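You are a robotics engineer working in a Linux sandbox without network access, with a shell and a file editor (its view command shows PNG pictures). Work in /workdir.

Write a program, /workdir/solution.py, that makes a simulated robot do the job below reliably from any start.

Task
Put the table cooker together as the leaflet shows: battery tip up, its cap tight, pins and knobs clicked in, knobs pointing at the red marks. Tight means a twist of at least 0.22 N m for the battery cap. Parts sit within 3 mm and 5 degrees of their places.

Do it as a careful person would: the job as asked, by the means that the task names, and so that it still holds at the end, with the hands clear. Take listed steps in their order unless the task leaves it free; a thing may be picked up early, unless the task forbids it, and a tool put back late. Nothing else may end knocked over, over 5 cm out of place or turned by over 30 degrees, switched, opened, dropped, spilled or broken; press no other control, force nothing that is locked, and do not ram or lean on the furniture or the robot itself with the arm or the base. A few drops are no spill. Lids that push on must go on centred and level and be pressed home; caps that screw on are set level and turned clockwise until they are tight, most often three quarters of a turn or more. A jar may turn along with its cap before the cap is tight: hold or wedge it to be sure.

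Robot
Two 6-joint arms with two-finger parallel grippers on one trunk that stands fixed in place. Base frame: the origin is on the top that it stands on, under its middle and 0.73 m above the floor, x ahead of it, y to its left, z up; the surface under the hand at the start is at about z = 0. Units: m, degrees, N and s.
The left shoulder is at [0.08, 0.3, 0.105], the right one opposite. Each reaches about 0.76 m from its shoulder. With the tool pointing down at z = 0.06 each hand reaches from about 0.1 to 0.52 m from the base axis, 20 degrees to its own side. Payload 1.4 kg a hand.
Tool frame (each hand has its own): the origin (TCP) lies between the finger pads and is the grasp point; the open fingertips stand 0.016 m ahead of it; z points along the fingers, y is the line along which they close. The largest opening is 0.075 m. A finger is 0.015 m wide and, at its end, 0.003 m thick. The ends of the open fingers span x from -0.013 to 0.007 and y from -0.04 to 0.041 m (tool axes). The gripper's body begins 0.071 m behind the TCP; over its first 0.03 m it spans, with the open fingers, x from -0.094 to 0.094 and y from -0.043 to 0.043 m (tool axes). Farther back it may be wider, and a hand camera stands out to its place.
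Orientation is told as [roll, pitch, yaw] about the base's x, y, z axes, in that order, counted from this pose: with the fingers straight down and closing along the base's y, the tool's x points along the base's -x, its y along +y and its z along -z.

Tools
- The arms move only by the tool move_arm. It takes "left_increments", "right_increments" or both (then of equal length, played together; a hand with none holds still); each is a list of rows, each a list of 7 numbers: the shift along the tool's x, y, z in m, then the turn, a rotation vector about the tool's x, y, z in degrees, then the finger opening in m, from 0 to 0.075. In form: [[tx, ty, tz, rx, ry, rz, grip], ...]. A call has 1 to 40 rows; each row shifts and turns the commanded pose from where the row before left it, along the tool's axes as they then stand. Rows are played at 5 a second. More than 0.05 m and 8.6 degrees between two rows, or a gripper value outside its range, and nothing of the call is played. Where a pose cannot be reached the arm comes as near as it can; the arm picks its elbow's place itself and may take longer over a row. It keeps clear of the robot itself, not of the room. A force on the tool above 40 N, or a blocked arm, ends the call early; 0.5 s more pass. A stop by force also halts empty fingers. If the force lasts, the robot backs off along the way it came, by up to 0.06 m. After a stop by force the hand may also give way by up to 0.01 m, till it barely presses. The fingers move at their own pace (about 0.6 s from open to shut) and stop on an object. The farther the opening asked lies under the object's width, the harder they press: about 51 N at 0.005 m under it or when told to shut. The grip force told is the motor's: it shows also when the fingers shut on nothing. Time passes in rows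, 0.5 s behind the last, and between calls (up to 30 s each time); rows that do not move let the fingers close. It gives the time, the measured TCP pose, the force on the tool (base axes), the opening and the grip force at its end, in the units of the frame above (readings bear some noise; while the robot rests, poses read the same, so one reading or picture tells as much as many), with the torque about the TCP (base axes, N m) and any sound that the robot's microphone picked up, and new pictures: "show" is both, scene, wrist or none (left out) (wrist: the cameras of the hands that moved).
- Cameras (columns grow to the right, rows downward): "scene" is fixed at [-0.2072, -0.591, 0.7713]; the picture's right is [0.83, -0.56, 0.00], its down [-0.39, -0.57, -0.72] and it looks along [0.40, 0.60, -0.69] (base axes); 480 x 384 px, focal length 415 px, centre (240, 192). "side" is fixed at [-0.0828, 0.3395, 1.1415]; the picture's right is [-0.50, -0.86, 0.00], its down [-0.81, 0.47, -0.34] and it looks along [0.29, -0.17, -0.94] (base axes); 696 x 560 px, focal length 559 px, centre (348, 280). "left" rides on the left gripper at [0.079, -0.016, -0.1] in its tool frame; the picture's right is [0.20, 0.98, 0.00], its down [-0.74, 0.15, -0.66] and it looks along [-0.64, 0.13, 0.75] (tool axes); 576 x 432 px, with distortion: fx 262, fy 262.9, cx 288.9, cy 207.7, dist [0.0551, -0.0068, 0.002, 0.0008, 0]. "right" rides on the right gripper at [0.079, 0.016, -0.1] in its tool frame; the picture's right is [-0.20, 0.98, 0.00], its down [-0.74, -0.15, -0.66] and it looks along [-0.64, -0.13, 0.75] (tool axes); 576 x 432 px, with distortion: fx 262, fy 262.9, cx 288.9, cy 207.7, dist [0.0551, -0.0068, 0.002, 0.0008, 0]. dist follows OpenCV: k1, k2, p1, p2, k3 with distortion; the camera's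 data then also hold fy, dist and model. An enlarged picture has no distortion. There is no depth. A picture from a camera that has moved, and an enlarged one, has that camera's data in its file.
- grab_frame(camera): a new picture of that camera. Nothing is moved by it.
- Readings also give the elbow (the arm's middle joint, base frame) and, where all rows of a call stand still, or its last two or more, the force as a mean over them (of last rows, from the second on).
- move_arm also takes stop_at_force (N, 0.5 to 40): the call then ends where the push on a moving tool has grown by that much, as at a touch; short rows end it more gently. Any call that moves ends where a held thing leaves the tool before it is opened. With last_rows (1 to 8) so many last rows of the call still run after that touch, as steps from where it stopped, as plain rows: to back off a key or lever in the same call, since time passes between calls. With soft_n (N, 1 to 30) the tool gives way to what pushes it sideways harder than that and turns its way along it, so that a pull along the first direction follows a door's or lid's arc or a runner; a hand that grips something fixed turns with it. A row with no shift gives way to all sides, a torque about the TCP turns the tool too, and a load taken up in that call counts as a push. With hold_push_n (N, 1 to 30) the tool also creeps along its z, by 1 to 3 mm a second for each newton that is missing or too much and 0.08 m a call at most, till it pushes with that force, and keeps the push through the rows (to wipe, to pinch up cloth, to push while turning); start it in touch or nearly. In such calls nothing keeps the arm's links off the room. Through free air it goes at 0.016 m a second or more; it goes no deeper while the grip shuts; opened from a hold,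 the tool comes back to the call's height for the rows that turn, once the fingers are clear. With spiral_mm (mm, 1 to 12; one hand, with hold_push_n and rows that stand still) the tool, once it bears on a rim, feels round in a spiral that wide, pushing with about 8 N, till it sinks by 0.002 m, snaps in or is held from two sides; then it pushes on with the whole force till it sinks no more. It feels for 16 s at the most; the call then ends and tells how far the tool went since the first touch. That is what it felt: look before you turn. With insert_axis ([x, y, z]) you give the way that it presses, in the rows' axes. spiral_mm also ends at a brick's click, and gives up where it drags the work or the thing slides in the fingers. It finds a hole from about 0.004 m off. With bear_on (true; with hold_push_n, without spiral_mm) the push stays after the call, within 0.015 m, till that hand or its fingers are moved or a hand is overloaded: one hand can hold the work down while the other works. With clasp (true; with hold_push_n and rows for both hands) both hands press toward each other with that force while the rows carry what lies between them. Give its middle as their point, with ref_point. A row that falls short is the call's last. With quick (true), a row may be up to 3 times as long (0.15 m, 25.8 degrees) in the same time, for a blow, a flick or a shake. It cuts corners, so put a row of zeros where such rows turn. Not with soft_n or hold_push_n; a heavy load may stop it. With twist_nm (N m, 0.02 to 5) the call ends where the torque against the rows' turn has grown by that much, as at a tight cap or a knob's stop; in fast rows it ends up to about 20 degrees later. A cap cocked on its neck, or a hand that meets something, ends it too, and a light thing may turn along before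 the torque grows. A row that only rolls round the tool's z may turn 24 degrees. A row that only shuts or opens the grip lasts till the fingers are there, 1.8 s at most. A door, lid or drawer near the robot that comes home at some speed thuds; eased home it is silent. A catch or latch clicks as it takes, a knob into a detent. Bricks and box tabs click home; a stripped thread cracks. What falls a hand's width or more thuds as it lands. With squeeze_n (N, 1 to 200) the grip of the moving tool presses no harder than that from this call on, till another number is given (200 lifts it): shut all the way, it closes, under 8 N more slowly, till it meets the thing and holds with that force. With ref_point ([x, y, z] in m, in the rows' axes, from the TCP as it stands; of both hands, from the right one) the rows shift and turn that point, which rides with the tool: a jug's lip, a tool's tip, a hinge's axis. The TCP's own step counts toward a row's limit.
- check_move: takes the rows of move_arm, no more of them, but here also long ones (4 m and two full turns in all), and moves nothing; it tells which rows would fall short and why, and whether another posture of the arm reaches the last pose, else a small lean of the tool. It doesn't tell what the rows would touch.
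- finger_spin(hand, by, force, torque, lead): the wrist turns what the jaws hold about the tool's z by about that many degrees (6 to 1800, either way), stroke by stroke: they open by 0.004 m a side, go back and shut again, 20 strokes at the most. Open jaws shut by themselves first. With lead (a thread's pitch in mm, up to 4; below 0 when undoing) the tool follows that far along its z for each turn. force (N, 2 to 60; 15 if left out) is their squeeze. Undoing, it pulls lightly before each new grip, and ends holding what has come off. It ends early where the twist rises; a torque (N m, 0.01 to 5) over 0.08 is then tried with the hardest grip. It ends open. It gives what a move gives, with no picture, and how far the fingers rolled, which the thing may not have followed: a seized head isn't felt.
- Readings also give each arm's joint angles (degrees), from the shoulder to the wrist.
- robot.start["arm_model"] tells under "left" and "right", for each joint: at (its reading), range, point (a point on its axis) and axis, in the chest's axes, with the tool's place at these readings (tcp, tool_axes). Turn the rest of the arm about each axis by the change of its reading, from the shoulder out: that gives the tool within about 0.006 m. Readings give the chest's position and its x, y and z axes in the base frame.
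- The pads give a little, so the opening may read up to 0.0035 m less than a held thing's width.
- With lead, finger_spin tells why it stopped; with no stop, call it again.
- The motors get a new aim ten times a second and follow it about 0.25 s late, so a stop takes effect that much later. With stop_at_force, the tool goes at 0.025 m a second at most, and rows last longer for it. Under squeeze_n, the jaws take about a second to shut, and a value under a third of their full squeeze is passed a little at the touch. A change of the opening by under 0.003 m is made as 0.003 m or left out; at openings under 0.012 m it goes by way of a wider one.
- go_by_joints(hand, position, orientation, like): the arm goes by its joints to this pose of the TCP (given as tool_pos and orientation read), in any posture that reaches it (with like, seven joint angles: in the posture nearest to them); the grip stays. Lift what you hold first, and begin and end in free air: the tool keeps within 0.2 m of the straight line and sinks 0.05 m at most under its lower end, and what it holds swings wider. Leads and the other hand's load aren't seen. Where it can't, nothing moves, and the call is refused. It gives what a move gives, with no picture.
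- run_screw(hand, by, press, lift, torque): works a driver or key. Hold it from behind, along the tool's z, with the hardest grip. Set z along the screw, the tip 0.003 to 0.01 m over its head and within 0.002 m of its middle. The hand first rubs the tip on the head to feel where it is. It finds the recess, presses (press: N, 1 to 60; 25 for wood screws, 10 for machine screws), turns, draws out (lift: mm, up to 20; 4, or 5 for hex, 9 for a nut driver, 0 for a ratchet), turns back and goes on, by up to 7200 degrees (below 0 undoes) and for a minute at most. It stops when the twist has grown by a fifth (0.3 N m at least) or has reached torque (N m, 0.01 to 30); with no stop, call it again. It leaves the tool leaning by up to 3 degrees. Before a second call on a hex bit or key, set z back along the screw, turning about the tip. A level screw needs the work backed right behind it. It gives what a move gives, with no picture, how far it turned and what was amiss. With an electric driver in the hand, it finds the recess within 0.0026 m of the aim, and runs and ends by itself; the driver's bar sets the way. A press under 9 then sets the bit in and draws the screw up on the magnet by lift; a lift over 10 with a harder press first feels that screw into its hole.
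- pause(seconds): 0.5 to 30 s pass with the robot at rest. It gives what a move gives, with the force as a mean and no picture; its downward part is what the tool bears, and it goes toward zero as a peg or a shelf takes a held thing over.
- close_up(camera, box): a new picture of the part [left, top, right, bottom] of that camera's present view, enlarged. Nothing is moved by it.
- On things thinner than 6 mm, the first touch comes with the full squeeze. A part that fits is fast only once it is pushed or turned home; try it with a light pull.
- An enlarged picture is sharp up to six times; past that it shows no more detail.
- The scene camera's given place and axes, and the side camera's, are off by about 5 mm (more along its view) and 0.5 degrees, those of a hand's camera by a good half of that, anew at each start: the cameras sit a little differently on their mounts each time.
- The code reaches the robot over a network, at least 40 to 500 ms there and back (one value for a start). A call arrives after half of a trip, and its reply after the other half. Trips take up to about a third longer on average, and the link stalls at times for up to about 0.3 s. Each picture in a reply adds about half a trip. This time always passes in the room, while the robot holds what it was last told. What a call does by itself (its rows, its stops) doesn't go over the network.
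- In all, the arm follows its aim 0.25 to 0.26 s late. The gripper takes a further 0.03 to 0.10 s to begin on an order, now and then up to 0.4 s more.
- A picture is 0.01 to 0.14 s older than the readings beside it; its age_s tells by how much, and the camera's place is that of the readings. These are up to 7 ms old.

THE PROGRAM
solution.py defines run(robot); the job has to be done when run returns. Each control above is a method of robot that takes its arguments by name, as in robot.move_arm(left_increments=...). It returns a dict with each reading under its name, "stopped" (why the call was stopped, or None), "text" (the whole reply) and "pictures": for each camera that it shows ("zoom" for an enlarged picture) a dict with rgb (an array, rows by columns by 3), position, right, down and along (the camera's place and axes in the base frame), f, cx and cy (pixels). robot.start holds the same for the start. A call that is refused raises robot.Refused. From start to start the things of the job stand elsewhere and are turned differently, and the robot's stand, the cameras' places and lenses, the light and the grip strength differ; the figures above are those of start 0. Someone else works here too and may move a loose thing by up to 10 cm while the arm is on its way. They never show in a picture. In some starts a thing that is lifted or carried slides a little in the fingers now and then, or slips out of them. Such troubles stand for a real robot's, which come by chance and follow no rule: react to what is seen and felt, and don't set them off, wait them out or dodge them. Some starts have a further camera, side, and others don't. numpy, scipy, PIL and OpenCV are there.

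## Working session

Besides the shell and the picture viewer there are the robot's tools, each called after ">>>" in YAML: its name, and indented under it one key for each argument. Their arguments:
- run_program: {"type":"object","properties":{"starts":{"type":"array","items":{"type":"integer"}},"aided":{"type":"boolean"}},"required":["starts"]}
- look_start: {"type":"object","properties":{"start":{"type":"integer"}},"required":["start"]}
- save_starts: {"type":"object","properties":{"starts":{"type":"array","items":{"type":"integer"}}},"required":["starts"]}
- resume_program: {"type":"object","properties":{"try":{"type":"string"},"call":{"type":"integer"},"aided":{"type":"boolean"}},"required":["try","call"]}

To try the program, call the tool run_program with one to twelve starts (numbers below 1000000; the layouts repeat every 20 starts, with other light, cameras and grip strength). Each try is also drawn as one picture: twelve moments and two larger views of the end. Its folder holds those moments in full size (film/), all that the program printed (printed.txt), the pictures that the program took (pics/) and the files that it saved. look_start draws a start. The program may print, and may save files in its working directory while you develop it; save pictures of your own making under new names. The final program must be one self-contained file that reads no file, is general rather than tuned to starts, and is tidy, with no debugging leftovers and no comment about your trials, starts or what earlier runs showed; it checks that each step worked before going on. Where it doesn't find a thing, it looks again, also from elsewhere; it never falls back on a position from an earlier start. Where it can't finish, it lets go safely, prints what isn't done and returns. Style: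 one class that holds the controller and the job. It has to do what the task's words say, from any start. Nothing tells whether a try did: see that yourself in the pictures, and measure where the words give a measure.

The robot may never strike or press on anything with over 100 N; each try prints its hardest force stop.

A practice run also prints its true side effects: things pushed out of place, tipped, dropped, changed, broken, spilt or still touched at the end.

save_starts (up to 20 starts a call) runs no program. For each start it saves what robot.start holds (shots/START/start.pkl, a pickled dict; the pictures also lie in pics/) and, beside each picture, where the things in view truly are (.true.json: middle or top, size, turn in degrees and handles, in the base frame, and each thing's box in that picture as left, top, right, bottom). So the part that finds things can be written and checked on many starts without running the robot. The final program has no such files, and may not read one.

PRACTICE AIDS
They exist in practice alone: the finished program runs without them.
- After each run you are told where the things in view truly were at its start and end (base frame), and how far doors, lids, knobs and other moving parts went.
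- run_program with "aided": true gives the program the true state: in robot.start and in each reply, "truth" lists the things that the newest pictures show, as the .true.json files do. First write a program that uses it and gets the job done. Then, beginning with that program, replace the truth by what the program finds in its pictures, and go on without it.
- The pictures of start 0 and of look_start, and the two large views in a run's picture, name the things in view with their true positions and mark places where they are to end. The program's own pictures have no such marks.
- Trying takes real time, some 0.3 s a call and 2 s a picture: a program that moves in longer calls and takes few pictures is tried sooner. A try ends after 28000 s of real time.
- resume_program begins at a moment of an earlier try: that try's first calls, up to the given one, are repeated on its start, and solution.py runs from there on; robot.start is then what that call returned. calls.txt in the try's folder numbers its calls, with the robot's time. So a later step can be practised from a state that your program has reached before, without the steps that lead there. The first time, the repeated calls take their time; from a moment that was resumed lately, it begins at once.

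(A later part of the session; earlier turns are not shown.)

>>> run_program:
  starts: [180,181,182,184,185,186,187,188,193,195,196,197]

```text
start 180: the program ran to its end; ended at 2632 s after 1140 calls; force stops 0; side effects: none; picture: runs/027_start180/film.png
truly, at the start (base frame, m): table cooker middle [0.268, 0.17, 0.044], turned -87.0 degrees; drip pan middle [0.201, -0.1, 0.009], turned -94.0 degrees; burner head middle [-0.035, 0.418, 0.01], turned 75.0 degrees; inner flame crown middle [0.168, -0.331, 0.011], turned -174.0 degrees; brass flame ring middle [0.281, 0.522, 0.006], turned 103.0 degrees; flame ring cover middle [0.459, 0.523, 0.006], turned 173.0 degrees; crown cover middle [-0.067, -0.226, 0.007], turned 153.0 degrees; wind guard middle [0.411, -0.06, 0.011], turned -89.0 degrees; pot rest middle [0.378, 0.418, 0.032], turned -82.0 degrees; pot rest middle [0.341, 0.413, 0.032], turned -82.0 degrees; pot rest middle [0.303, 0.407, 0.032], turned -82.0 degrees; pot rest middle [0.265, 0.402, 0.032], turned -82.0 degrees; battery middle [0.405, -0.284, 0.031], turned -100.0 degrees; knob collar middle [0.261, -0.238, 0.004], turned -21.0 degrees; knob collar middle [0.461, -0.214, 0.004], turned -124.0 degrees; spark plug middle [0.102, 0.552, 0.006], turned -106.0 degrees
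truly, at the end (base frame, m): table cooker middle [0.268, 0.17, 0.044], turned -87.0 degrees; drip pan middle [0.255, 0.212, 0.065], turned -123.0 degrees; burner head middle [0.254, 0.212, 0.071], turned -102.0 degrees; inner flame crown middle [0.254, 0.212, 0.088], turned 78.0 degrees; brass flame ring middle [0.254, 0.211, 0.083], turned 117.0 degrees; flame ring cover middle [0.253, 0.211, 0.09], turned 127.0 degrees; crown cover middle [0.254, 0.212, 0.1], turned 78.0 degrees; wind guard middle [0.255, 0.212, 0.069], turned -176.0 degrees; pot rest middle [0.221, 0.173, 0.092], turned 49.0 degrees; pot rest middle [0.216, 0.245, 0.092], turned -42.0 degrees; pot rest middle [0.288, 0.25, 0.092], turned -131.0 degrees; pot rest middle [0.293, 0.178, 0.092], turned 139.0 degrees; battery middle [0.329, 0.079, 0.044], turned -57.0 degrees; knob collar middle [0.201, 0.072, 0.06], turned -57.0 degrees; knob collar middle [0.259, 0.074, 0.06], turned -71.0 degrees; spark plug middle [0.23, 0.184, 0.08], turned -145.0 degrees
not done: [] real 4290

start 181: the program ran to its end; ended at 2346 s after 981 calls; force stops 0; side effects: none; picture: runs/027_start181/film.png
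truly, at the start (base frame, m): table cooker middle [0.266, 0.21, 0.044], turned -92.0 degrees; drip pan middle [0.164, -0.033, 0.009], turned -86.0 degrees; burner head middle [0.241, 0.495, 0.01], turned -163.0 degrees; inner flame crown middle [0.389, -0.142, 0.011], turned 165.0 degrees; brass flame ring middle [0.185, 0.61, 0.006], turned -105.0 degrees; flame ring cover middle [0.342, 0.564, 0.006], turned -47.0 degrees; crown cover middle [0.446, -0.279, 0.007], turned -109.0 degrees; wind guard middle [0.38, -0.034, 0.011], turned -93.0 degrees; pot rest middle [0.333, 0.405, 0.032], turned -90.0 degrees; pot rest middle [0.295, 0.405, 0.032], turned -90.0 degrees; pot rest middle [0.257, 0.405, 0.032], turned -90.0 degrees; pot rest middle [0.219, 0.406, 0.032], turned -90.0 degrees; battery middle [0.493, -0.212, 0.031], turned 4.0 degrees; knob collar middle [-0.014, -0.162, 0.004], turned 131.0 degrees; knob collar middle [0.275, -0.276, 0.004], turned -8.0 degrees; spark plug middle [0.022, 0.543, 0.006], turned -145.0 degrees
truly, at the end (base frame, m): table cooker middle [0.266, 0.21, 0.044], turned -92.0 degrees; drip pan middle [0.257, 0.254, 0.065], turned -110.0 degrees; burner head middle [0.256, 0.253, 0.071], turned -176.0 degrees; inner flame crown middle [0.256, 0.253, 0.088], turned -176.0 degrees; brass flame ring middle [0.256, 0.253, 0.083], turned 24.0 degrees; flame ring cover middle [0.255, 0.253, 0.09], turned -30.0 degrees; crown cover middle [0.257, 0.253, 0.1], turned -1.0 degrees; wind guard middle [0.256, 0.254, 0.069], turned -91.0 degrees; pot rest middle [0.219, 0.219, 0.092], turned 44.0 degrees; pot rest middle [0.221, 0.29, 0.092], turned -46.0 degrees; pot rest middle [0.293, 0.289, 0.092], turned -137.0 degrees; pot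 rest middle [0.29, 0.217, 0.092], turned 134.0 degrees; battery middle [0.318, 0.113, 0.044], turned 32.0 degrees; knob collar middle [0.19, 0.118, 0.06], turned 21.0 degrees; knob collar middle [0.249, 0.116, 0.06], turned 111.0 degrees; spark plug middle [0.23, 0.228, 0.08], turned -140.0 degrees
not done: [] real 3931

start 182: the program ran to its end; ended at 2358 s after 999 calls; force stops 0; side effects: none; picture: runs/027_start182/film.png
truly, at the start (base frame, m): table cooker middle [0.336, 0.315, 0.044], turned -90.0 degrees; drip pan middle [0.153, 0.065, 0.009], turned 91.0 degrees; burner head middle [0.164, 0.585, 0.01], turned -53.0 degrees; inner flame crown middle [0.178, -0.212, 0.011], turned 147.0 degrees; brass flame ring middle [0.302, 0.687, 0.006], turned 112.0 degrees; flame ring cover middle [0.433, 0.644, 0.006], turned 99.0 degrees; crown cover middle [0.58, -0.164, 0.007], turned -138.0 degrees; wind guard middle [0.559, 0.062, 0.011], turned 165.0 degrees; pot rest middle [0.464, 0.515, 0.032], turned -90.0 degrees; pot rest middle [0.426, 0.516, 0.032], turned -90.0 degrees; pot rest middle [0.388, 0.516, 0.032], turned -90.0 degrees; pot rest middle [0.35, 0.516, 0.032], turned -90.0 degrees; battery middle [0.474, -0.078, 0.031], turned 123.0 degrees; knob collar middle [0.414, 0.059, 0.004], turned 110.0 degrees; knob collar middle [0.141, -0.128, 0.004], turned 126.0 degrees; spark plug middle [0.361, 0.623, 0.006], turned -12.0 degrees
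truly, at the end (base frame, m): table cooker middle [0.336, 0.315, 0.044], turned -90.0 degrees; drip pan middle [0.325, 0.356, 0.065], turned -89.0 degrees; burner head middle [0.326, 0.356, 0.071], turned 47.0 degrees; inner flame crown middle [0.325, 0.356, 0.088], turned -124.0 degrees; brass flame ring middle [0.326, 0.356, 0.083], turned 51.0 degrees; flame ring cover middle [0.327, 0.356, 0.09], turned 49.0 degrees; crown cover middle [0.325, 0.357, 0.1], turned 92.0 degrees; wind guard middle [0.324, 0.355, 0.069], turned -91.0 degrees; pot rest middle [0.288, 0.319, 0.092], turned 44.0 degrees; pot rest middle [0.289, 0.391, 0.092], turned -46.0 degrees; pot rest middle [0.36, 0.319, 0.092], turned 135.0 degrees; pot rest middle [0.361, 0.39, 0.092], turned -136.0 degrees; battery middle [0.39, 0.219, 0.045], turned 163.0 degrees; knob collar middle [0.263, 0.22, 0.06], turned -50.0 degrees; knob collar middle [0.32, 0.22, 0.06], turned -64.0 degrees; spark plug middle [0.299, 0.331, 0.08], turned 157.0 degrees
not done: [] real 3889

start 184: the program ran to its end; ended at 2333 s after 968 calls; force stops 0; side effects: none; picture: runs/027_start184/film.png
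truly, at the start (base frame, m): table cooker middle [0.371, 0.319, 0.044], turned -93.0 degrees; drip pan middle [0.291, 0.08, 0.009], turned -89.0 degrees; burner head middle [0.188, 0.549, 0.01], turned -144.0 degrees; inner flame crown middle [0.168, 0.068, 0.011], turned 135.0 degrees; brass flame ring middle [0.22, 0.694, 0.006], turned 3.0 degrees; flame ring cover middle [0.399, 0.698, 0.006], turned -49.0 degrees; crown cover middle [0.323, -0.15, 0.007], turned 73.0 degrees; wind guard middle [0.479, 0.075, 0.011], turned -99.0 degrees; pot rest middle [0.468, 0.522, 0.032], turned -99.0 degrees; pot rest middle [0.431, 0.528, 0.032], turned -99.0 degrees; pot rest middle [0.393, 0.534, 0.032], turned -99.0 degrees; pot rest middle [0.356, 0.54, 0.032], turned -99.0 degrees; battery middle [0.431, -0.116, 0.031], turned -107.0 degrees; knob collar middle [0.583, -0.109, 0.004], turned -144.0 degrees; knob collar middle [0.124, -0.077, 0.004], turned -158.0 degrees; spark plug middle [0.462, 0.622, 0.006], turned 37.0 degrees
truly, at the end (base frame, m): table cooker middle [0.371, 0.319, 0.044], turned -93.0 degrees; drip pan middle [0.363, 0.361, 0.065], turned -43.0 degrees; burner head middle [0.363, 0.362, 0.071], turned -147.0 degrees; inner flame crown middle [0.363, 0.362, 0.088], turned -56.0 degrees; brass flame ring middle [0.363, 0.363, 0.083], turned -69.0 degrees; flame ring cover middle [0.363, 0.363, 0.09], turned -91.0 degrees; crown cover middle [0.363, 0.362, 0.1], turned 140.0 degrees; wind guard middle [0.362, 0.361, 0.069], turned -2.0 degrees; pot rest middle [0.397, 0.324, 0.092], turned 133.0 degrees; pot rest middle [0.399, 0.395, 0.092], turned -137.0 degrees; pot rest middle [0.327, 0.398, 0.092], turned -47.0 degrees; pot rest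 middle [0.325, 0.326, 0.092], turned 43.0 degrees; battery middle [0.423, 0.222, 0.044], turned -39.0 degrees; knob collar middle [0.294, 0.228, 0.06], turned 13.0 degrees; knob collar middle [0.353, 0.225, 0.06], turned 70.0 degrees; spark plug middle [0.335, 0.337, 0.08], turned 146.0 degrees
not done: [] real 3992

start 185: the program ran to its end; ended at 3019 s after 1162 calls; force stops 0; side effects: none; picture: runs/027_start185/film.png
truly, at the start (base frame, m): table cooker middle [0.376, 0.13, 0.044], turned -93.0 degrees; drip pan middle [0.281, -0.106, 0.009], turned -89.0 degrees; burner head middle [0.165, 0.408, 0.01], turned 95.0 degrees; inner flame crown middle [0.039, -0.112, 0.011], turned 16.0 degrees; brass flame ring middle [0.33, 0.454, 0.006], turned 125.0 degrees; flame ring cover middle [0.453, 0.432, 0.006], turned -112.0 degrees; crown cover middle [0.627, -0.256, 0.007], turned -34.0 degrees; wind guard middle [0.464, -0.141, 0.011], turned 4.0 degrees; pot rest middle [0.453, 0.329, 0.032], turned -90.0 degrees; pot rest middle [0.415, 0.329, 0.032], turned -90.0 degrees; pot rest middle [0.377, 0.329, 0.032], turned -90.0 degrees; pot rest middle [0.339, 0.329, 0.032], turned -90.0 degrees; battery middle [0.568, -0.265, 0.031], turned -9.0 degrees; knob collar middle [0.151, -0.294, 0.004], turned -68.0 degrees; knob collar middle [0.197, 0.027, 0.004], turned 0.0 degrees; spark plug middle [0.452, 0.426, 0.008], turned -59.0 degrees
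truly, at the end (base frame, m): table cooker middle [0.377, 0.13, 0.044], turned -92.0 degrees; drip pan middle [0.367, 0.173, 0.065], turned -51.0 degrees; burner head middle [0.367, 0.173, 0.071], turned 112.0 degrees; inner flame crown middle [0.367, 0.172, 0.088], turned -123.0 degrees; brass flame ring middle [0.367, 0.173, 0.083], turned 122.0 degrees; flame ring cover middle [0.367, 0.174, 0.09], turned 125.0 degrees; crown cover middle [0.367, 0.172, 0.1], turned -26.0 degrees; wind guard middle [0.366, 0.173, 0.069], turned -2.0 degrees; pot rest middle [0.328, 0.139, 0.092], turned 43.0 degrees; pot rest middle [0.403, 0.208, 0.092], turned -137.0 degrees; pot rest middle [0.4, 0.136, 0.092], turned 133.0 degrees; pot rest middle [0.33, 0.211, 0.092], turned -47.0 degrees; battery middle [0.428, 0.033, 0.044], turned -32.0 degrees; knob collar middle [0.3, 0.038, 0.06], turned 111.0 degrees; knob collar middle [0.357, 0.036, 0.06], turned -32.0 degrees; spark plug middle [0.34, 0.147, 0.08], turned -163.0 degrees
not done: [] real 4426

start 186: the program ran to its end; ended at 2870 s after 1169 calls; force stops 0; side effects: none; picture: runs/027_start186/film.png
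truly, at the start (base frame, m): table cooker middle [0.317, 0.323, 0.044], turned -94.0 degrees; drip pan middle [0.283, 0.075, 0.009], turned -90.0 degrees; burner head middle [0.423, 0.625, 0.01], turned -95.0 degrees; inner flame crown middle [0.501, -0.09, 0.011], turned -112.0 degrees; brass flame ring middle [0.204, 0.638, 0.006], turned 54.0 degrees; flame ring cover middle [0.544, 0.694, 0.006], turned -152.0 degrees; crown cover middle [0.615, -0.162, 0.007], turned 158.0 degrees; wind guard middle [0.568, 0.04, 0.011], turned -147.0 degrees; pot rest middle [0.367, 0.521, 0.032], turned -90.0 degrees; pot rest middle [0.329, 0.521, 0.032], turned -90.0 degrees; pot rest middle [0.291, 0.521, 0.032], turned -90.0 degrees; pot rest middle [0.253, 0.521, 0.032], turned -90.0 degrees; battery middle [0.44, -0.153, 0.031], turned -157.0 degrees; knob collar middle [0.23, -0.125, 0.004], turned 5.0 degrees; knob collar middle [0.096, 0.021, 0.004], turned -74.0 degrees; spark plug middle [0.468, 0.284, 0.006], turned 129.0 degrees
truly, at the end (base frame, m): table cooker middle [0.317, 0.323, 0.044], turned -94.0 degrees; drip pan middle [0.309, 0.367, 0.065], turned -77.0 degrees; burner head middle [0.31, 0.365, 0.071], turned -108.0 degrees; inner flame crown middle [0.309, 0.365, 0.088], turned -114.0 degrees; brass flame ring middle [0.31, 0.365, 0.083], turned 80.0 degrees; flame ring cover middle [0.31, 0.365, 0.09], turned 164.0 degrees; crown cover middle [0.309, 0.365, 0.1], turned -156.0 degrees; wind guard middle [0.309, 0.367, 0.069], turned 176.0 degrees; pot rest middle [0.343, 0.328, 0.092], turned 132.0 degrees; pot rest middle [0.348, 0.4, 0.092], turned -138.0 degrees; pot rest middle [0.276, 0.405, 0.092], turned -50.0 degrees; pot rest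 middle [0.271, 0.333, 0.092], turned 41.0 degrees; battery middle [0.366, 0.224, 0.044], turned 19.0 degrees; knob collar middle [0.296, 0.229, 0.06], turned 110.0 degrees; knob collar middle [0.239, 0.233, 0.06], turned -168.0 degrees; spark plug middle [0.282, 0.342, 0.08], turned 154.0 degrees
not done: [] real 4297

start 187: the program ran to its end; ended at 2821 s after 1273 calls; force stops 0; side effects: none; picture: runs/027_start187/film.png
truly, at the start (base frame, m): table cooker middle [0.319, 0.16, 0.044], turned -91.0 degrees; drip pan middle [0.267, -0.079, 0.009], turned -89.0 degrees; burner head middle [0.314, 0.46, 0.01], turned 78.0 degrees; inner flame crown middle [0.129, -0.096, 0.011], turned 148.0 degrees; brass flame ring middle [0.404, 0.442, 0.006], turned -174.0 degrees; flame ring cover middle [0.182, 0.55, 0.006], turned -97.0 degrees; crown cover middle [0.426, -0.192, 0.007], turned 8.0 degrees; wind guard middle [0.542, -0.095, 0.011], turned -79.0 degrees; pot rest middle [0.432, 0.354, 0.032], turned -93.0 degrees; pot rest middle [0.394, 0.356, 0.032], turned -93.0 degrees; pot rest middle [0.356, 0.357, 0.032], turned -93.0 degrees; pot rest middle [0.318, 0.359, 0.032], turned -93.0 degrees; battery middle [0.426, -0.303, 0.031], turned -58.0 degrees; knob collar middle [0.203, -0.234, 0.004], turned -4.0 degrees; knob collar middle [0.274, -0.346, 0.004], turned -14.0 degrees; spark plug middle [0.425, 0.52, 0.006], turned 103.0 degrees
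truly, at the end (base frame, m): table cooker middle [0.319, 0.16, 0.044], turned -91.0 degrees; drip pan middle [0.31, 0.204, 0.065], turned -152.0 degrees; burner head middle [0.309, 0.203, 0.071], turned 97.0 degrees; inner flame crown middle [0.309, 0.203, 0.088], turned -81.0 degrees; brass flame ring middle [0.309, 0.202, 0.083], turned -178.0 degrees; flame ring cover middle [0.309, 0.202, 0.09], turned 37.0 degrees; crown cover middle [0.309, 0.202, 0.1], turned 118.0 degrees; wind guard middle [0.309, 0.204, 0.069], turned 89.0 degrees; pot rest middle [0.272, 0.169, 0.092], turned 45.0 degrees; pot rest middle [0.274, 0.241, 0.092], turned -46.0 degrees; battery middle [0.372, 0.065, 0.044], turned -37.0 degrees; knob collar middle [0.244, 0.067, 0.06], turned -5.0 degrees; knob collar middle [0.302, 0.066, 0.06], turned 145.0 degrees; spark plug middle [0.283, 0.177, 0.08], turned -108.0 degrees; flame sensor middle [0.284, 0.229, 0.081], turned 108.0 degrees; battery cap middle [0.372, 0.064, 0.069], turned 147.0 degrees
not done: [] real 4428

start 188: the program ran to its end; ended at 2804 s after 1109 calls; force stops 0; side effects: none; picture: runs/027_start188/film.png
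truly, at the start (base frame, m): table cooker middle [0.348, 0.117, 0.044], turned -87.0 degrees; drip pan middle [0.196, -0.142, 0.009], turned -90.0 degrees; burner head middle [0.206, 0.374, 0.01], turned 74.0 degrees; inner flame crown middle [0.482, -0.293, 0.011], turned -118.0 degrees; brass flame ring middle [0.326, 0.468, 0.006], turned -73.0 degrees; flame ring cover middle [0.461, 0.459, 0.006], turned -118.0 degrees; crown cover middle [0.539, -0.254, 0.007], turned -125.0 degrees; wind guard middle [0.554, -0.131, 0.011], turned 11.0 degrees; pot rest middle [0.48, 0.326, 0.032], turned -96.0 degrees; pot rest middle [0.443, 0.33, 0.032], turned -96.0 degrees; pot rest middle [0.405, 0.334, 0.032], turned -96.0 degrees; pot rest middle [0.367, 0.339, 0.032], turned -96.0 degrees; battery middle [0.461, -0.365, 0.031], turned 112.0 degrees; knob collar middle [0.231, -0.322, 0.004], turned -26.0 degrees; knob collar middle [0.369, -0.392, 0.004], turned -153.0 degrees; spark plug middle [0.374, 0.503, 0.006], turned -72.0 degrees
truly, at the end (base frame, m): table cooker middle [0.347, 0.117, 0.044], turned -87.0 degrees; drip pan middle [0.335, 0.157, 0.065], turned -24.0 degrees; burner head middle [0.334, 0.158, 0.071], turned 16.0 degrees; inner flame crown middle [0.335, 0.158, 0.088], turned -68.0 degrees; brass flame ring middle [0.334, 0.158, 0.083], turned 30.0 degrees; flame ring cover middle [0.333, 0.157, 0.09], turned -55.0 degrees; crown cover middle [0.335, 0.158, 0.1], turned -82.0 degrees; wind guard middle [0.336, 0.157, 0.069], turned 4.0 degrees; pot rest middle [0.302, 0.118, 0.092], turned 49.0 degrees; pot rest middle [0.37, 0.195, 0.092], turned -131.0 degrees; pot rest middle [0.374, 0.124, 0.092], turned 139.0 degrees; pot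 rest middle [0.297, 0.19, 0.092], turned -41.0 degrees; battery middle [0.406, 0.024, 0.044], turned 154.0 degrees; knob collar middle [0.279, 0.018, 0.06], turned -4.0 degrees; knob collar middle [0.337, 0.021, 0.06], turned -30.0 degrees; spark plug middle [0.31, 0.131, 0.081], turned -171.0 degrees
the copper pin could not be fitted: the left arm cannot get to the copper pin
not done: [1] real 4278

start 193: the program ran to its end; ended at 2399 s after 1118 calls; force stops 1, the hardest at 40 N; side effects: none; picture: runs/027_start193/film.png
truly, at the start (base frame, m): table cooker middle [0.366, 0.319, 0.044], turned -86.0 degrees; drip pan middle [0.296, 0.076, 0.009], turned -91.0 degrees; burner head middle [0.147, 0.479, 0.01], turned 52.0 degrees; inner flame crown middle [0.277, -0.052, 0.011], turned 115.0 degrees; brass flame ring middle [0.383, 0.651, 0.006], turned 112.0 degrees; flame ring cover middle [0.521, 0.691, 0.006], turned -26.0 degrees; crown cover middle [0.442, -0.068, 0.007], turned -53.0 degrees; wind guard middle [0.514, 0.064, 0.011], turned -99.0 degrees; pot rest middle [0.457, 0.568, 0.032], turned -81.0 degrees; pot rest middle [0.419, 0.563, 0.032], turned -81.0 degrees; pot rest middle [0.382, 0.557, 0.032], turned -81.0 degrees; pot rest middle [0.344, 0.551, 0.032], turned -81.0 degrees; battery middle [0.541, -0.186, 0.031], turned -124.0 degrees; knob collar middle [0.258, -0.177, 0.004], turned -98.0 degrees; knob collar middle [0.349, -0.07, 0.004], turned 70.0 degrees; spark plug middle [0.208, 0.641, 0.006], turned -119.0 degrees
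truly, at the end (base frame, m): table cooker middle [0.367, 0.318, 0.044], turned -86.0 degrees; drip pan middle [0.353, 0.359, 0.065], turned -68.0 degrees; burner head middle [0.353, 0.36, 0.071], turned 66.0 degrees; inner flame crown middle [0.353, 0.36, 0.088], turned 98.0 degrees; brass flame ring middle [0.354, 0.36, 0.083], turned 106.0 degrees; flame ring cover middle [0.354, 0.36, 0.09], turned 27.0 degrees; crown cover middle [0.354, 0.36, 0.1], turned 130.0 degrees; wind guard middle [0.352, 0.358, 0.069], turned 4.0 degrees; pot rest middle [0.319, 0.32, 0.092], turned 49.0 degrees; pot rest middle [0.314, 0.392, 0.092], turned -41.0 degrees; pot rest middle [0.39, 0.325, 0.092], turned 139.0 degrees; pot rest middle [0.385, 0.396, 0.092], turned -131.0 degrees; battery middle [0.428, 0.227, 0.044], turned 40.0 degrees; knob collar middle [0.358, 0.223, 0.06], turned 86.0 degrees; knob collar middle [0.3, 0.219, 0.06], turned -157.0 degrees; spark plug middle [0.329, 0.332, 0.08], turned 150.0 degrees
not done: [] real 4108

start 195: the program ran to its end; ended at 2264 s after 1023 calls; force stops 0; side effects: none; picture: runs/027_start195/film.png
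truly, at the start (base frame, m): table cooker middle [0.346, 0.136, 0.044], turned -91.0 degrees; drip pan middle [0.205, -0.121, 0.009], turned -70.0 degrees; burner head middle [0.505, 0.509, 0.01], turned -140.0 degrees; inner flame crown middle [0.512, -0.259, 0.011], turned 124.0 degrees; brass flame ring middle [0.348, 0.425, 0.006], turned -90.0 degrees; flame ring cover middle [0.378, 0.507, 0.006], turned 63.0 degrees; crown cover middle [0.459, -0.279, 0.007], turned 40.0 degrees; wind guard middle [0.527, -0.127, 0.011], turned -91.0 degrees; pot rest middle [0.393, 0.343, 0.032], turned -92.0 degrees; pot rest middle [0.355, 0.344, 0.032], turned -92.0 degrees; pot rest middle [0.317, 0.346, 0.032], turned -92.0 degrees; pot rest middle [0.279, 0.347, 0.032], turned -92.0 degrees; battery middle [0.486, -0.363, 0.031], turned -147.0 degrees; knob collar middle [0.159, -0.264, 0.004], turned -168.0 degrees; knob collar middle [0.255, -0.387, 0.004], turned -83.0 degrees; spark plug middle [0.232, 0.533, 0.006], turned 0.0 degrees
truly, at the end (base frame, m): table cooker middle [0.346, 0.136, 0.044], turned -91.0 degrees; drip pan middle [0.336, 0.179, 0.065], turned -114.0 degrees; burner head middle [0.336, 0.178, 0.071], turned 49.0 degrees; inner flame crown middle [0.336, 0.178, 0.088], turned 84.0 degrees; brass flame ring middle [0.336, 0.177, 0.083], turned 149.0 degrees; flame ring cover middle [0.336, 0.176, 0.09], turned -149.0 degrees; crown cover middle [0.335, 0.178, 0.1], turned -41.0 degrees; wind guard middle [0.337, 0.179, 0.069], turned -91.0 degrees; pot rest middle [0.3, 0.144, 0.092], turned 45.0 degrees; pot rest middle [0.373, 0.214, 0.092], turned -136.0 degrees; pot rest middle [0.372, 0.142, 0.092], turned 135.0 degrees; pot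 rest middle [0.301, 0.215, 0.092], turned -46.0 degrees; battery middle [0.4, 0.04, 0.044], turned -138.0 degrees; knob collar middle [0.272, 0.042, 0.06], turned 39.0 degrees; knob collar middle [0.329, 0.041, 0.06], turned -33.0 degrees; spark plug middle [0.309, 0.152, 0.08], turned 64.0 degrees
not done: [] real 3597

start 196: the program ran to its end; ended at 2219 s after 1022 calls; force stops 0; side effects: none; picture: runs/027_start196/film.png
truly, at the start (base frame, m): table cooker middle [0.372, 0.34, 0.044], turned -89.0 degrees; drip pan middle [0.277, 0.102, 0.009], turned -89.0 degrees; burner head middle [0.078, 0.534, 0.01], turned 108.0 degrees; inner flame crown middle [0.655, 0.03, 0.011], turned 76.0 degrees; brass flame ring middle [0.355, 0.698, 0.006], turned -171.0 degrees; flame ring cover middle [0.47, 0.651, 0.006], turned -168.0 degrees; crown cover middle [0.568, -0.145, 0.007], turned -11.0 degrees; wind guard middle [0.491, 0.076, 0.011], turned -103.0 degrees; pot rest middle [0.445, 0.549, 0.032], turned -85.0 degrees; pot rest middle [0.407, 0.546, 0.032], turned -85.0 degrees; pot rest middle [0.369, 0.543, 0.032], turned -85.0 degrees; pot rest middle [0.331, 0.54, 0.032], turned -85.0 degrees; battery middle [0.378, -0.114, 0.031], turned 168.0 degrees; knob collar middle [0.116, -0.012, 0.004], turned -51.0 degrees; knob collar middle [0.028, -0.118, 0.004], turned 86.0 degrees; spark plug middle [0.197, 0.496, 0.006], turned -33.0 degrees
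truly, at the end (base frame, m): table cooker middle [0.372, 0.339, 0.044], turned -89.0 degrees; drip pan middle [0.36, 0.38, 0.065], turned -37.0 degrees; burner head middle [0.361, 0.381, 0.071], turned 119.0 degrees; inner flame crown middle [0.361, 0.381, 0.088], turned 50.0 degrees; brass flame ring middle [0.361, 0.38, 0.083], turned 151.0 degrees; flame ring cover middle [0.361, 0.38, 0.09], turned -176.0 degrees; crown cover middle [0.361, 0.381, 0.1], turned 139.0 degrees; wind guard middle [0.359, 0.38, 0.069], turned 1.0 degrees; pot rest middle [0.396, 0.344, 0.092], turned 136.0 degrees; pot rest middle [0.324, 0.343, 0.092], turned 46.0 degrees; pot rest middle [0.395, 0.416, 0.092], turned -135.0 degrees; pot rest middle [0.323, 0.415, 0.092], turned -44.0 degrees; battery middle [0.429, 0.245, 0.044], turned -92.0 degrees; knob collar middle [0.301, 0.243, 0.06], turned -108.0 degrees; knob collar middle [0.359, 0.244, 0.06], turned -43.0 degrees; spark plug middle [0.335, 0.355, 0.08], turned 176.0 degrees
not done: [] real 3877

start 197: the program ran to its end; ended at 2499 s after 1132 calls; force stops 0; side effects: none; picture: runs/027_start197/film.png
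truly, at the start (base frame, m): table cooker middle [0.299, 0.323, 0.044], turned -83.0 degrees; drip pan middle [0.229, 0.074, 0.009], turned 1.0 degrees; burner head middle [0.113, 0.419, 0.01], turned 3.0 degrees; inner flame crown middle [0.46, 0.172, 0.011], turned 153.0 degrees; brass flame ring middle [0.281, 0.686, 0.006], turned -103.0 degrees; flame ring cover middle [0.485, 0.699, 0.006], turned 50.0 degrees; crown cover middle [0.384, -0.069, 0.007], turned -21.0 degrees; wind guard middle [0.56, 0.047, 0.011], turned -172.0 degrees; pot rest middle [0.458, 0.536, 0.032], turned -100.0 degrees; pot rest middle [0.42, 0.542, 0.032], turned -100.0 degrees; pot rest middle [0.383, 0.548, 0.032], turned -100.0 degrees; pot rest middle [0.346, 0.554, 0.032], turned -100.0 degrees; battery middle [0.512, -0.16, 0.031], turned 58.0 degrees; knob collar middle [0.534, -0.083, 0.004], turned -156.0 degrees; knob collar middle [0.146, -0.07, 0.004], turned 94.0 degrees; spark plug middle [0.474, 0.263, 0.006], turned 169.0 degrees
truly, at the end (base frame, m): table cooker middle [0.299, 0.323, 0.044], turned -83.0 degrees; drip pan middle [0.283, 0.362, 0.065], turned 38.0 degrees; burner head middle [0.282, 0.363, 0.071], turned 12.0 degrees; inner flame crown middle [0.282, 0.363, 0.088], turned 171.0 degrees; brass flame ring middle [0.281, 0.363, 0.083], turned -164.0 degrees; flame ring cover middle [0.281, 0.364, 0.09], turned 18.0 degrees; crown cover middle [0.282, 0.364, 0.1], turned 27.0 degrees; wind guard middle [0.281, 0.362, 0.069], turned -84.0 degrees; pot rest middle [0.313, 0.401, 0.092], turned -129.0 degrees; pot rest middle [0.242, 0.393, 0.092], turned -39.0 degrees; pot rest middle [0.321, 0.33, 0.092], turned 141.0 degrees; pot rest middle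 [0.249, 0.322, 0.092], turned 51.0 degrees; battery middle [0.365, 0.235, 0.044], turned -64.0 degrees; knob collar middle [0.239, 0.219, 0.06], turned 42.0 degrees; knob collar middle [0.296, 0.227, 0.06], turned -19.0 degrees; spark plug middle [0.26, 0.334, 0.08], turned 132.0 degrees
not done: [] real 4123
```

```bash
cd /workdir/dev; for d in ../runs/027_start*; do echo "== ${d: -3}"; grep -E "! advance|Traceback|STOPPED" $d/log.txt | grep -v "torque" | cut -c1-170 | head -22; done
```

```text
== 180
 454  ! advance: RuntimeError('the fingers do not get round the burner head')
 568  ! advance: RuntimeError('the fingers do not get round the ring cover')
== 181
 863  ! advance: RuntimeError('the fingers do not get round the collar')
== 182
== 184
== 185
1033  ! advance: RuntimeError('the right arm cannot get to the collar')
1039  ! advance: RuntimeError('the right arm cannot get to the collar')
1041  ! advance: RuntimeError('the right arm cannot get to the collar')
1048  ! advance: RuntimeError('the fingers do not get round the collar')
1054  ! advance: RuntimeError('the right arm cannot get to the collar')
== 186
== 187
 474      STOPPED stopped in row 4 (left hand): the arm was blocked; the commanded pose is now the measured one
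 477  ! advance: RuntimeError('the white pin does not go in')
== 188
 343  ! advance: RuntimeError('the left arm cannot get to the copper pin')
 349  ! advance: RuntimeError('the left arm cannot get to the copper pin')
 351  ! advance: RuntimeError('the right arm cannot get to the copper pin')
 353  ! advance: RuntimeError('the left arm cannot get to the copper pin')
 355  ! advance: RuntimeError('the left arm cannot get to the copper pin')
 357  ! advance: RuntimeError('the left arm cannot get to the copper pin')
 359  ! advance: RuntimeError('the left arm cannot get to the copper pin')
 361  ! advance: RuntimeError('the right arm cannot get to the copper pin')
 363  ! advance: RuntimeError('the left arm cannot get to the copper pin')
 365  ! advance: RuntimeError('the left arm cannot get to the copper pin')
 365  ! advance: RuntimeError('the hands cannot get at the copper pin')
 371  ! advance: RuntimeError('the left arm cannot get to the copper pin')
 622  ! advance: RuntimeError('the wind guard is not in the hand as it should be')
== 193
 437  ! advance: RuntimeError('the fingers do not get round the ring cover')
 447     STOPPED stopped in row 5 (left hand): the force on the tool passed its limit at 40 N (the readings are from after the stop); the commanded pose is now the measur
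 447  ! advance: RuntimeError('the left arm was held up: stopped in row 5 (left hand): the force on the tool passed its limit at 40 N (the readings are from after the sto
 791  ! advance: RuntimeError('the cap cannot be brought to its place')
== 195
== 196
== 197
```

View /workdir/runs/027_start188/film.png

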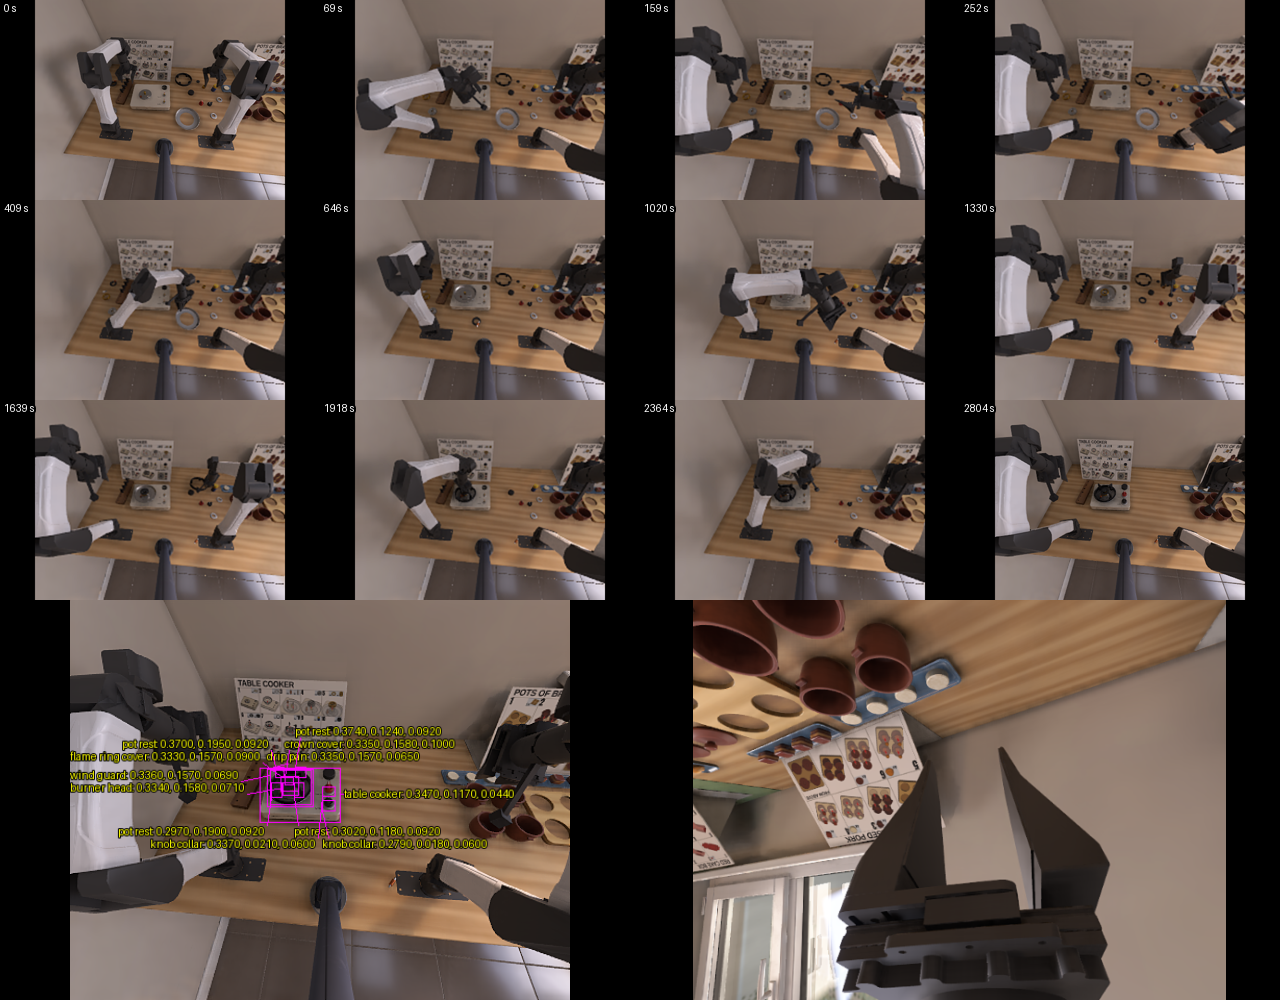

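```bash
cd /workdir/dev; grep -E "PLAN|match fallen|! advance|CHECKPOINT|STOPPED|FOUND copper" ../runs/027_start188/log.txt | awk '$1<375' | cut -c1-200; awk '$1>=336 && $1<=351' ../runs/027_start188/log.txt | cut -c1-200 | head -60
```

```text
 175 CHECKPOINT survey real 501 cpu 51 clock 377.9 rss 355 at 17:39:42
 175 FOUND copper pin[485.2 469.2 5.5 yaw -80.6 tilt 90.0]
 175   PLAN drip pan  left final=True c0.7 t27 [193.1 -142.0 0.0 yaw -50.0 tilt 0.0] -> [336.5 160.1 56.0 yaw 32.8 tilt 0.0] cpu 0
 188    PLAN held final=True c0.4 [336.5 160.1 56.0 yaw 12.8 tilt 0.0]
 211 CHECKPOINT 00 real 589 cpu 55 clock 469.9 rss 355 at 17:41:09
 211   PLAN ring cover  left final=False c0.2 t10 [463.8 463.2 0.0 yaw -0.0 tilt 0.0] -> [160.0 60.0 0.0 yaw -120.0 tilt 0.0] cpu 2
 236   PLAN copper pin  left final=False c0.0 t-80 [485.2 469.2 5.5 yaw 36.0 tilt 90.0] -> [198.4 -120.0 5.5 yaw -63.4 tilt 90.0] cpu 2
 245    match fallen copper pin v245 merit 0.00 score 0.31 [540.7 400.2 4.4 yaw 7.0 tilt 79.8] cpu 5
 249    match fallen copper pin v249 merit 0.00 score 0.17 [494.1 529.1 36.5 yaw -165.4 tilt 145.1] cpu 5
 293   PLAN ring cover  right final=False c0.0 t0 [160.0 60.0 0.0 yaw 70.0 tilt 0.0] -> [340.0 -120.0 0.0 yaw 0.0 tilt 0.0] cpu 6
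 318   PLAN copper pin  left final=True c5.6 t-45 [150.2 35.0 5.5 yaw 69.5 tilt 90.0] -> [309.2 184.8 62.0 yaw 92.8 tilt 0.0] cpu 4
 328    match fallen copper pin v328 merit 0.00 score 0.00 [0.0 0.0 0.0 yaw 0.0 tilt 0.0] cpu 5
 332    match fallen copper pin v332 merit 0.00 score 0.15 [207.4 42.4 13.3 yaw 24.4 tilt 65.3] cpu 5
 341   PLAN copper pin 0.0025 left final=True c7.9 t-45 [68.3 -199.5 5.5 yaw 50.3 tilt 90.0] -> [309.2 184.8 62.0 yaw 92.8 tilt 0.0] cpu 10
 343  ! advance: RuntimeError('the left arm cannot get to the copper pin')
 347   PLAN copper pin 0.0025 left final=False c12.6 t-70 [68.3 -199.5 5.5 yaw 50.3 tilt 90.0] -> [294.1 -171.8 5.5 yaw -103.4 tilt 90.0] cpu 16
 349  ! advance: RuntimeError('the left arm cannot get to the copper pin')
 349   PLAN copper pin 0.0025 right final=False c13.0 t55 [68.3 -199.5 5.5 yaw 50.3 tilt 90.0] -> [297.3 -206.3 5.5 yaw 160.0 tilt 90.0] cpu 13
 351  ! advance: RuntimeError('the right arm cannot get to the copper pin')
 351   PLAN copper pin 0.0025 left final=False c18.0 t-90 [68.3 -199.5 5.5 yaw 50.3 tilt 90.0] -> [417.3 433.7 5.5 yaw -83.4 tilt 90.0] cpu 12
 353  ! advance: RuntimeError('the left arm cannot get to the copper pin')
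 353   PLAN copper pin 0.0025 left final=False c20.5 t-110 [68.3 -199.5 5.5 yaw 50.3 tilt 90.0] -> [258.4 440.0 5.5 yaw -63.4 tilt 90.0] cpu 10
 355  ! advance: RuntimeError('the left arm cannot get to the copper pin')
 355   PLAN copper pin 0.0025 left final=False c29.5 t-110 [68.3 -199.5 5.5 yaw 50.3 tilt 90.0] -> [278.4 440.0 5.5 yaw -63.4 tilt 90.0] cpu 11
 357  ! advance: RuntimeError('the left arm cannot get to the copper pin')
 357   PLAN copper pin 0.0025 left final=False c35.1 t-90 [68.3 -199.5 5.5 yaw 50.3 tilt 90.0] -> [278.4 420.0 5.5 yaw -63.4 tilt 90.0] cpu 11
 359  ! advance: RuntimeError('the left arm cannot get to the copper pin')
 359   PLAN copper pin 0.005 right final=False c9.8 t80 [68.3 -199.5 5.5 yaw 140.3 tilt 90.0] -> [294.1 -171.8 5.5 yaw 140.0 tilt 90.0] cpu 20
 361  ! advance: RuntimeError('the right arm cannot get to the copper pin')
 361   PLAN copper pin 0.005 left final=False c27.0 t-80 [68.3 -199.5 5.5 yaw 50.3 tilt 90.0] -> [258.4 460.0 5.5 yaw -63.4 tilt 90.0] cpu 25
 363  ! advance: RuntimeError('the left arm cannot get to the copper pin')
 363   PLAN copper pin 0.005 left final=False c46.8 t-110 [68.3 -199.5 5.5 yaw 50.3 tilt 90.0] -> [269.6 238.7 61.5 yaw -20.6 tilt 90.0] cpu 30
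 365  ! advance: RuntimeError('the left arm cannot get to the copper pin')
 365  ! advance: RuntimeError('the hands cannot get at the copper pin')
 369    match fallen copper pin v369 merit 0.75 score 0.79 [68.9 -203.4 5.3 yaw 52.2 tilt 90.7] cpu 6
 369   PLAN copper pin 0.0025 left final=True c22.5 t-45 [68.9 -203.4 5.5 yaw 51.2 tilt 90.0] -> [309.2 184.8 62.0 yaw 92.8 tilt 0.0] cpu 11
 371  ! advance: RuntimeError('the left arm cannot get to the copper pin')
 341    match copper pin v341 merit 0.77 score 0.80
 341   > search arr(200, 304) (copper pin[68.3 -199.5 5.5 yaw 140.3 tilt 90.0]) 4 
 341   > search arr(200, 304) (copper pin[68.3 -199.5 5.5 yaw 140.3 tilt 90.0]) 8 
 341   > search arr(200, 304) (copper pin[68.3 -199.5 5.5 yaw 140.3 tilt 90.0]) 25 
 341   PLAN copper pin 0.0025 left final=True c7.9 t-45 [68.3 -199.5 5.5 yaw 50.3 tilt 90.0] -> [309.2 184.8 62.0 yaw 92.8 tilt 0.0] cpu 10
 341   > pick  
 341    > approach  
 343     CHECKMOVE left hand would fall short: row 19, 20 (row 19: the arm would meet the robot's body; short by 0.008 m and 2.0 degrees; no clear posture reaches the last pose from here)
 343    ! approach: RuntimeError('the left arm cannot get to the copper pin')
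 343   ! pick: RuntimeError('the left arm cannot get to the copper pin')
 343  ! advance: RuntimeError('the left arm cannot get to the copper pin')
 343  > recover  
 347  > advance copper pin[68.3 -199.5 5.5 yaw 140.3 tilt 90.0] 
 347   PLAN copper pin 0.0025 left final=False c12.6 t-70 [68.3 -199.5 5.5 yaw 50.3 tilt 90.0] -> [294.1 -171.8 5.5 yaw -103.4 tilt 90.0] cpu 16
 347   > pick  
 347    > approach  
 349     CHECKMOVE left hand would fall short: row 33, 34 (row 33: the arm would meet the robot's body; short by 0.005 m and 0.0 degrees; no clear posture reaches the last pose from here)
 349    ! approach: RuntimeError('the left arm cannot get to the copper pin')
 349   ! pick: RuntimeError('the left arm cannot get to the copper pin')
 349  ! advance: RuntimeError('the left arm cannot get to the copper pin')
 349  > recover  
 349  > advance copper pin[68.3 -199.5 5.5 yaw 140.3 tilt 90.0] 
 349   PLAN copper pin 0.0025 right final=False c13.0 t55 [68.3 -199.5 5.5 yaw 50.3 tilt 90.0] -> [297.3 -206.3 5.5 yaw 160.0 tilt 90.0] cpu 13
 349   > pick  
 349    > approach  
 351     CHECKMOVE right hand would fall short: row 38, 39, 40 (row 38: the arm would meet the robot's body; short by 0.022 m and 10.0 degrees; no clear posture reaches the last pose from here; it doe
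 351    ! approach: RuntimeError('the right arm cannot get to the copper pin')
 351   ! pick: RuntimeError('the right arm cannot get to the copper pin')
 351  ! advance: RuntimeError('the right arm cannot get to the copper pin')
 351  > recover  
 351  > advance copper pin[68.3 -199.5 5.5 yaw 140.3 tilt 90.0] 
 351   PLAN copper pin 0.0025 left final=False c18.0 t-90 [68.3 -199.5 5.5 yaw 50.3 tilt 90.0] -> [417.3 433.7 5.5 yaw -83.4 tilt 90.0] cpu 12
 351   > pick  
 351    > approach  
```

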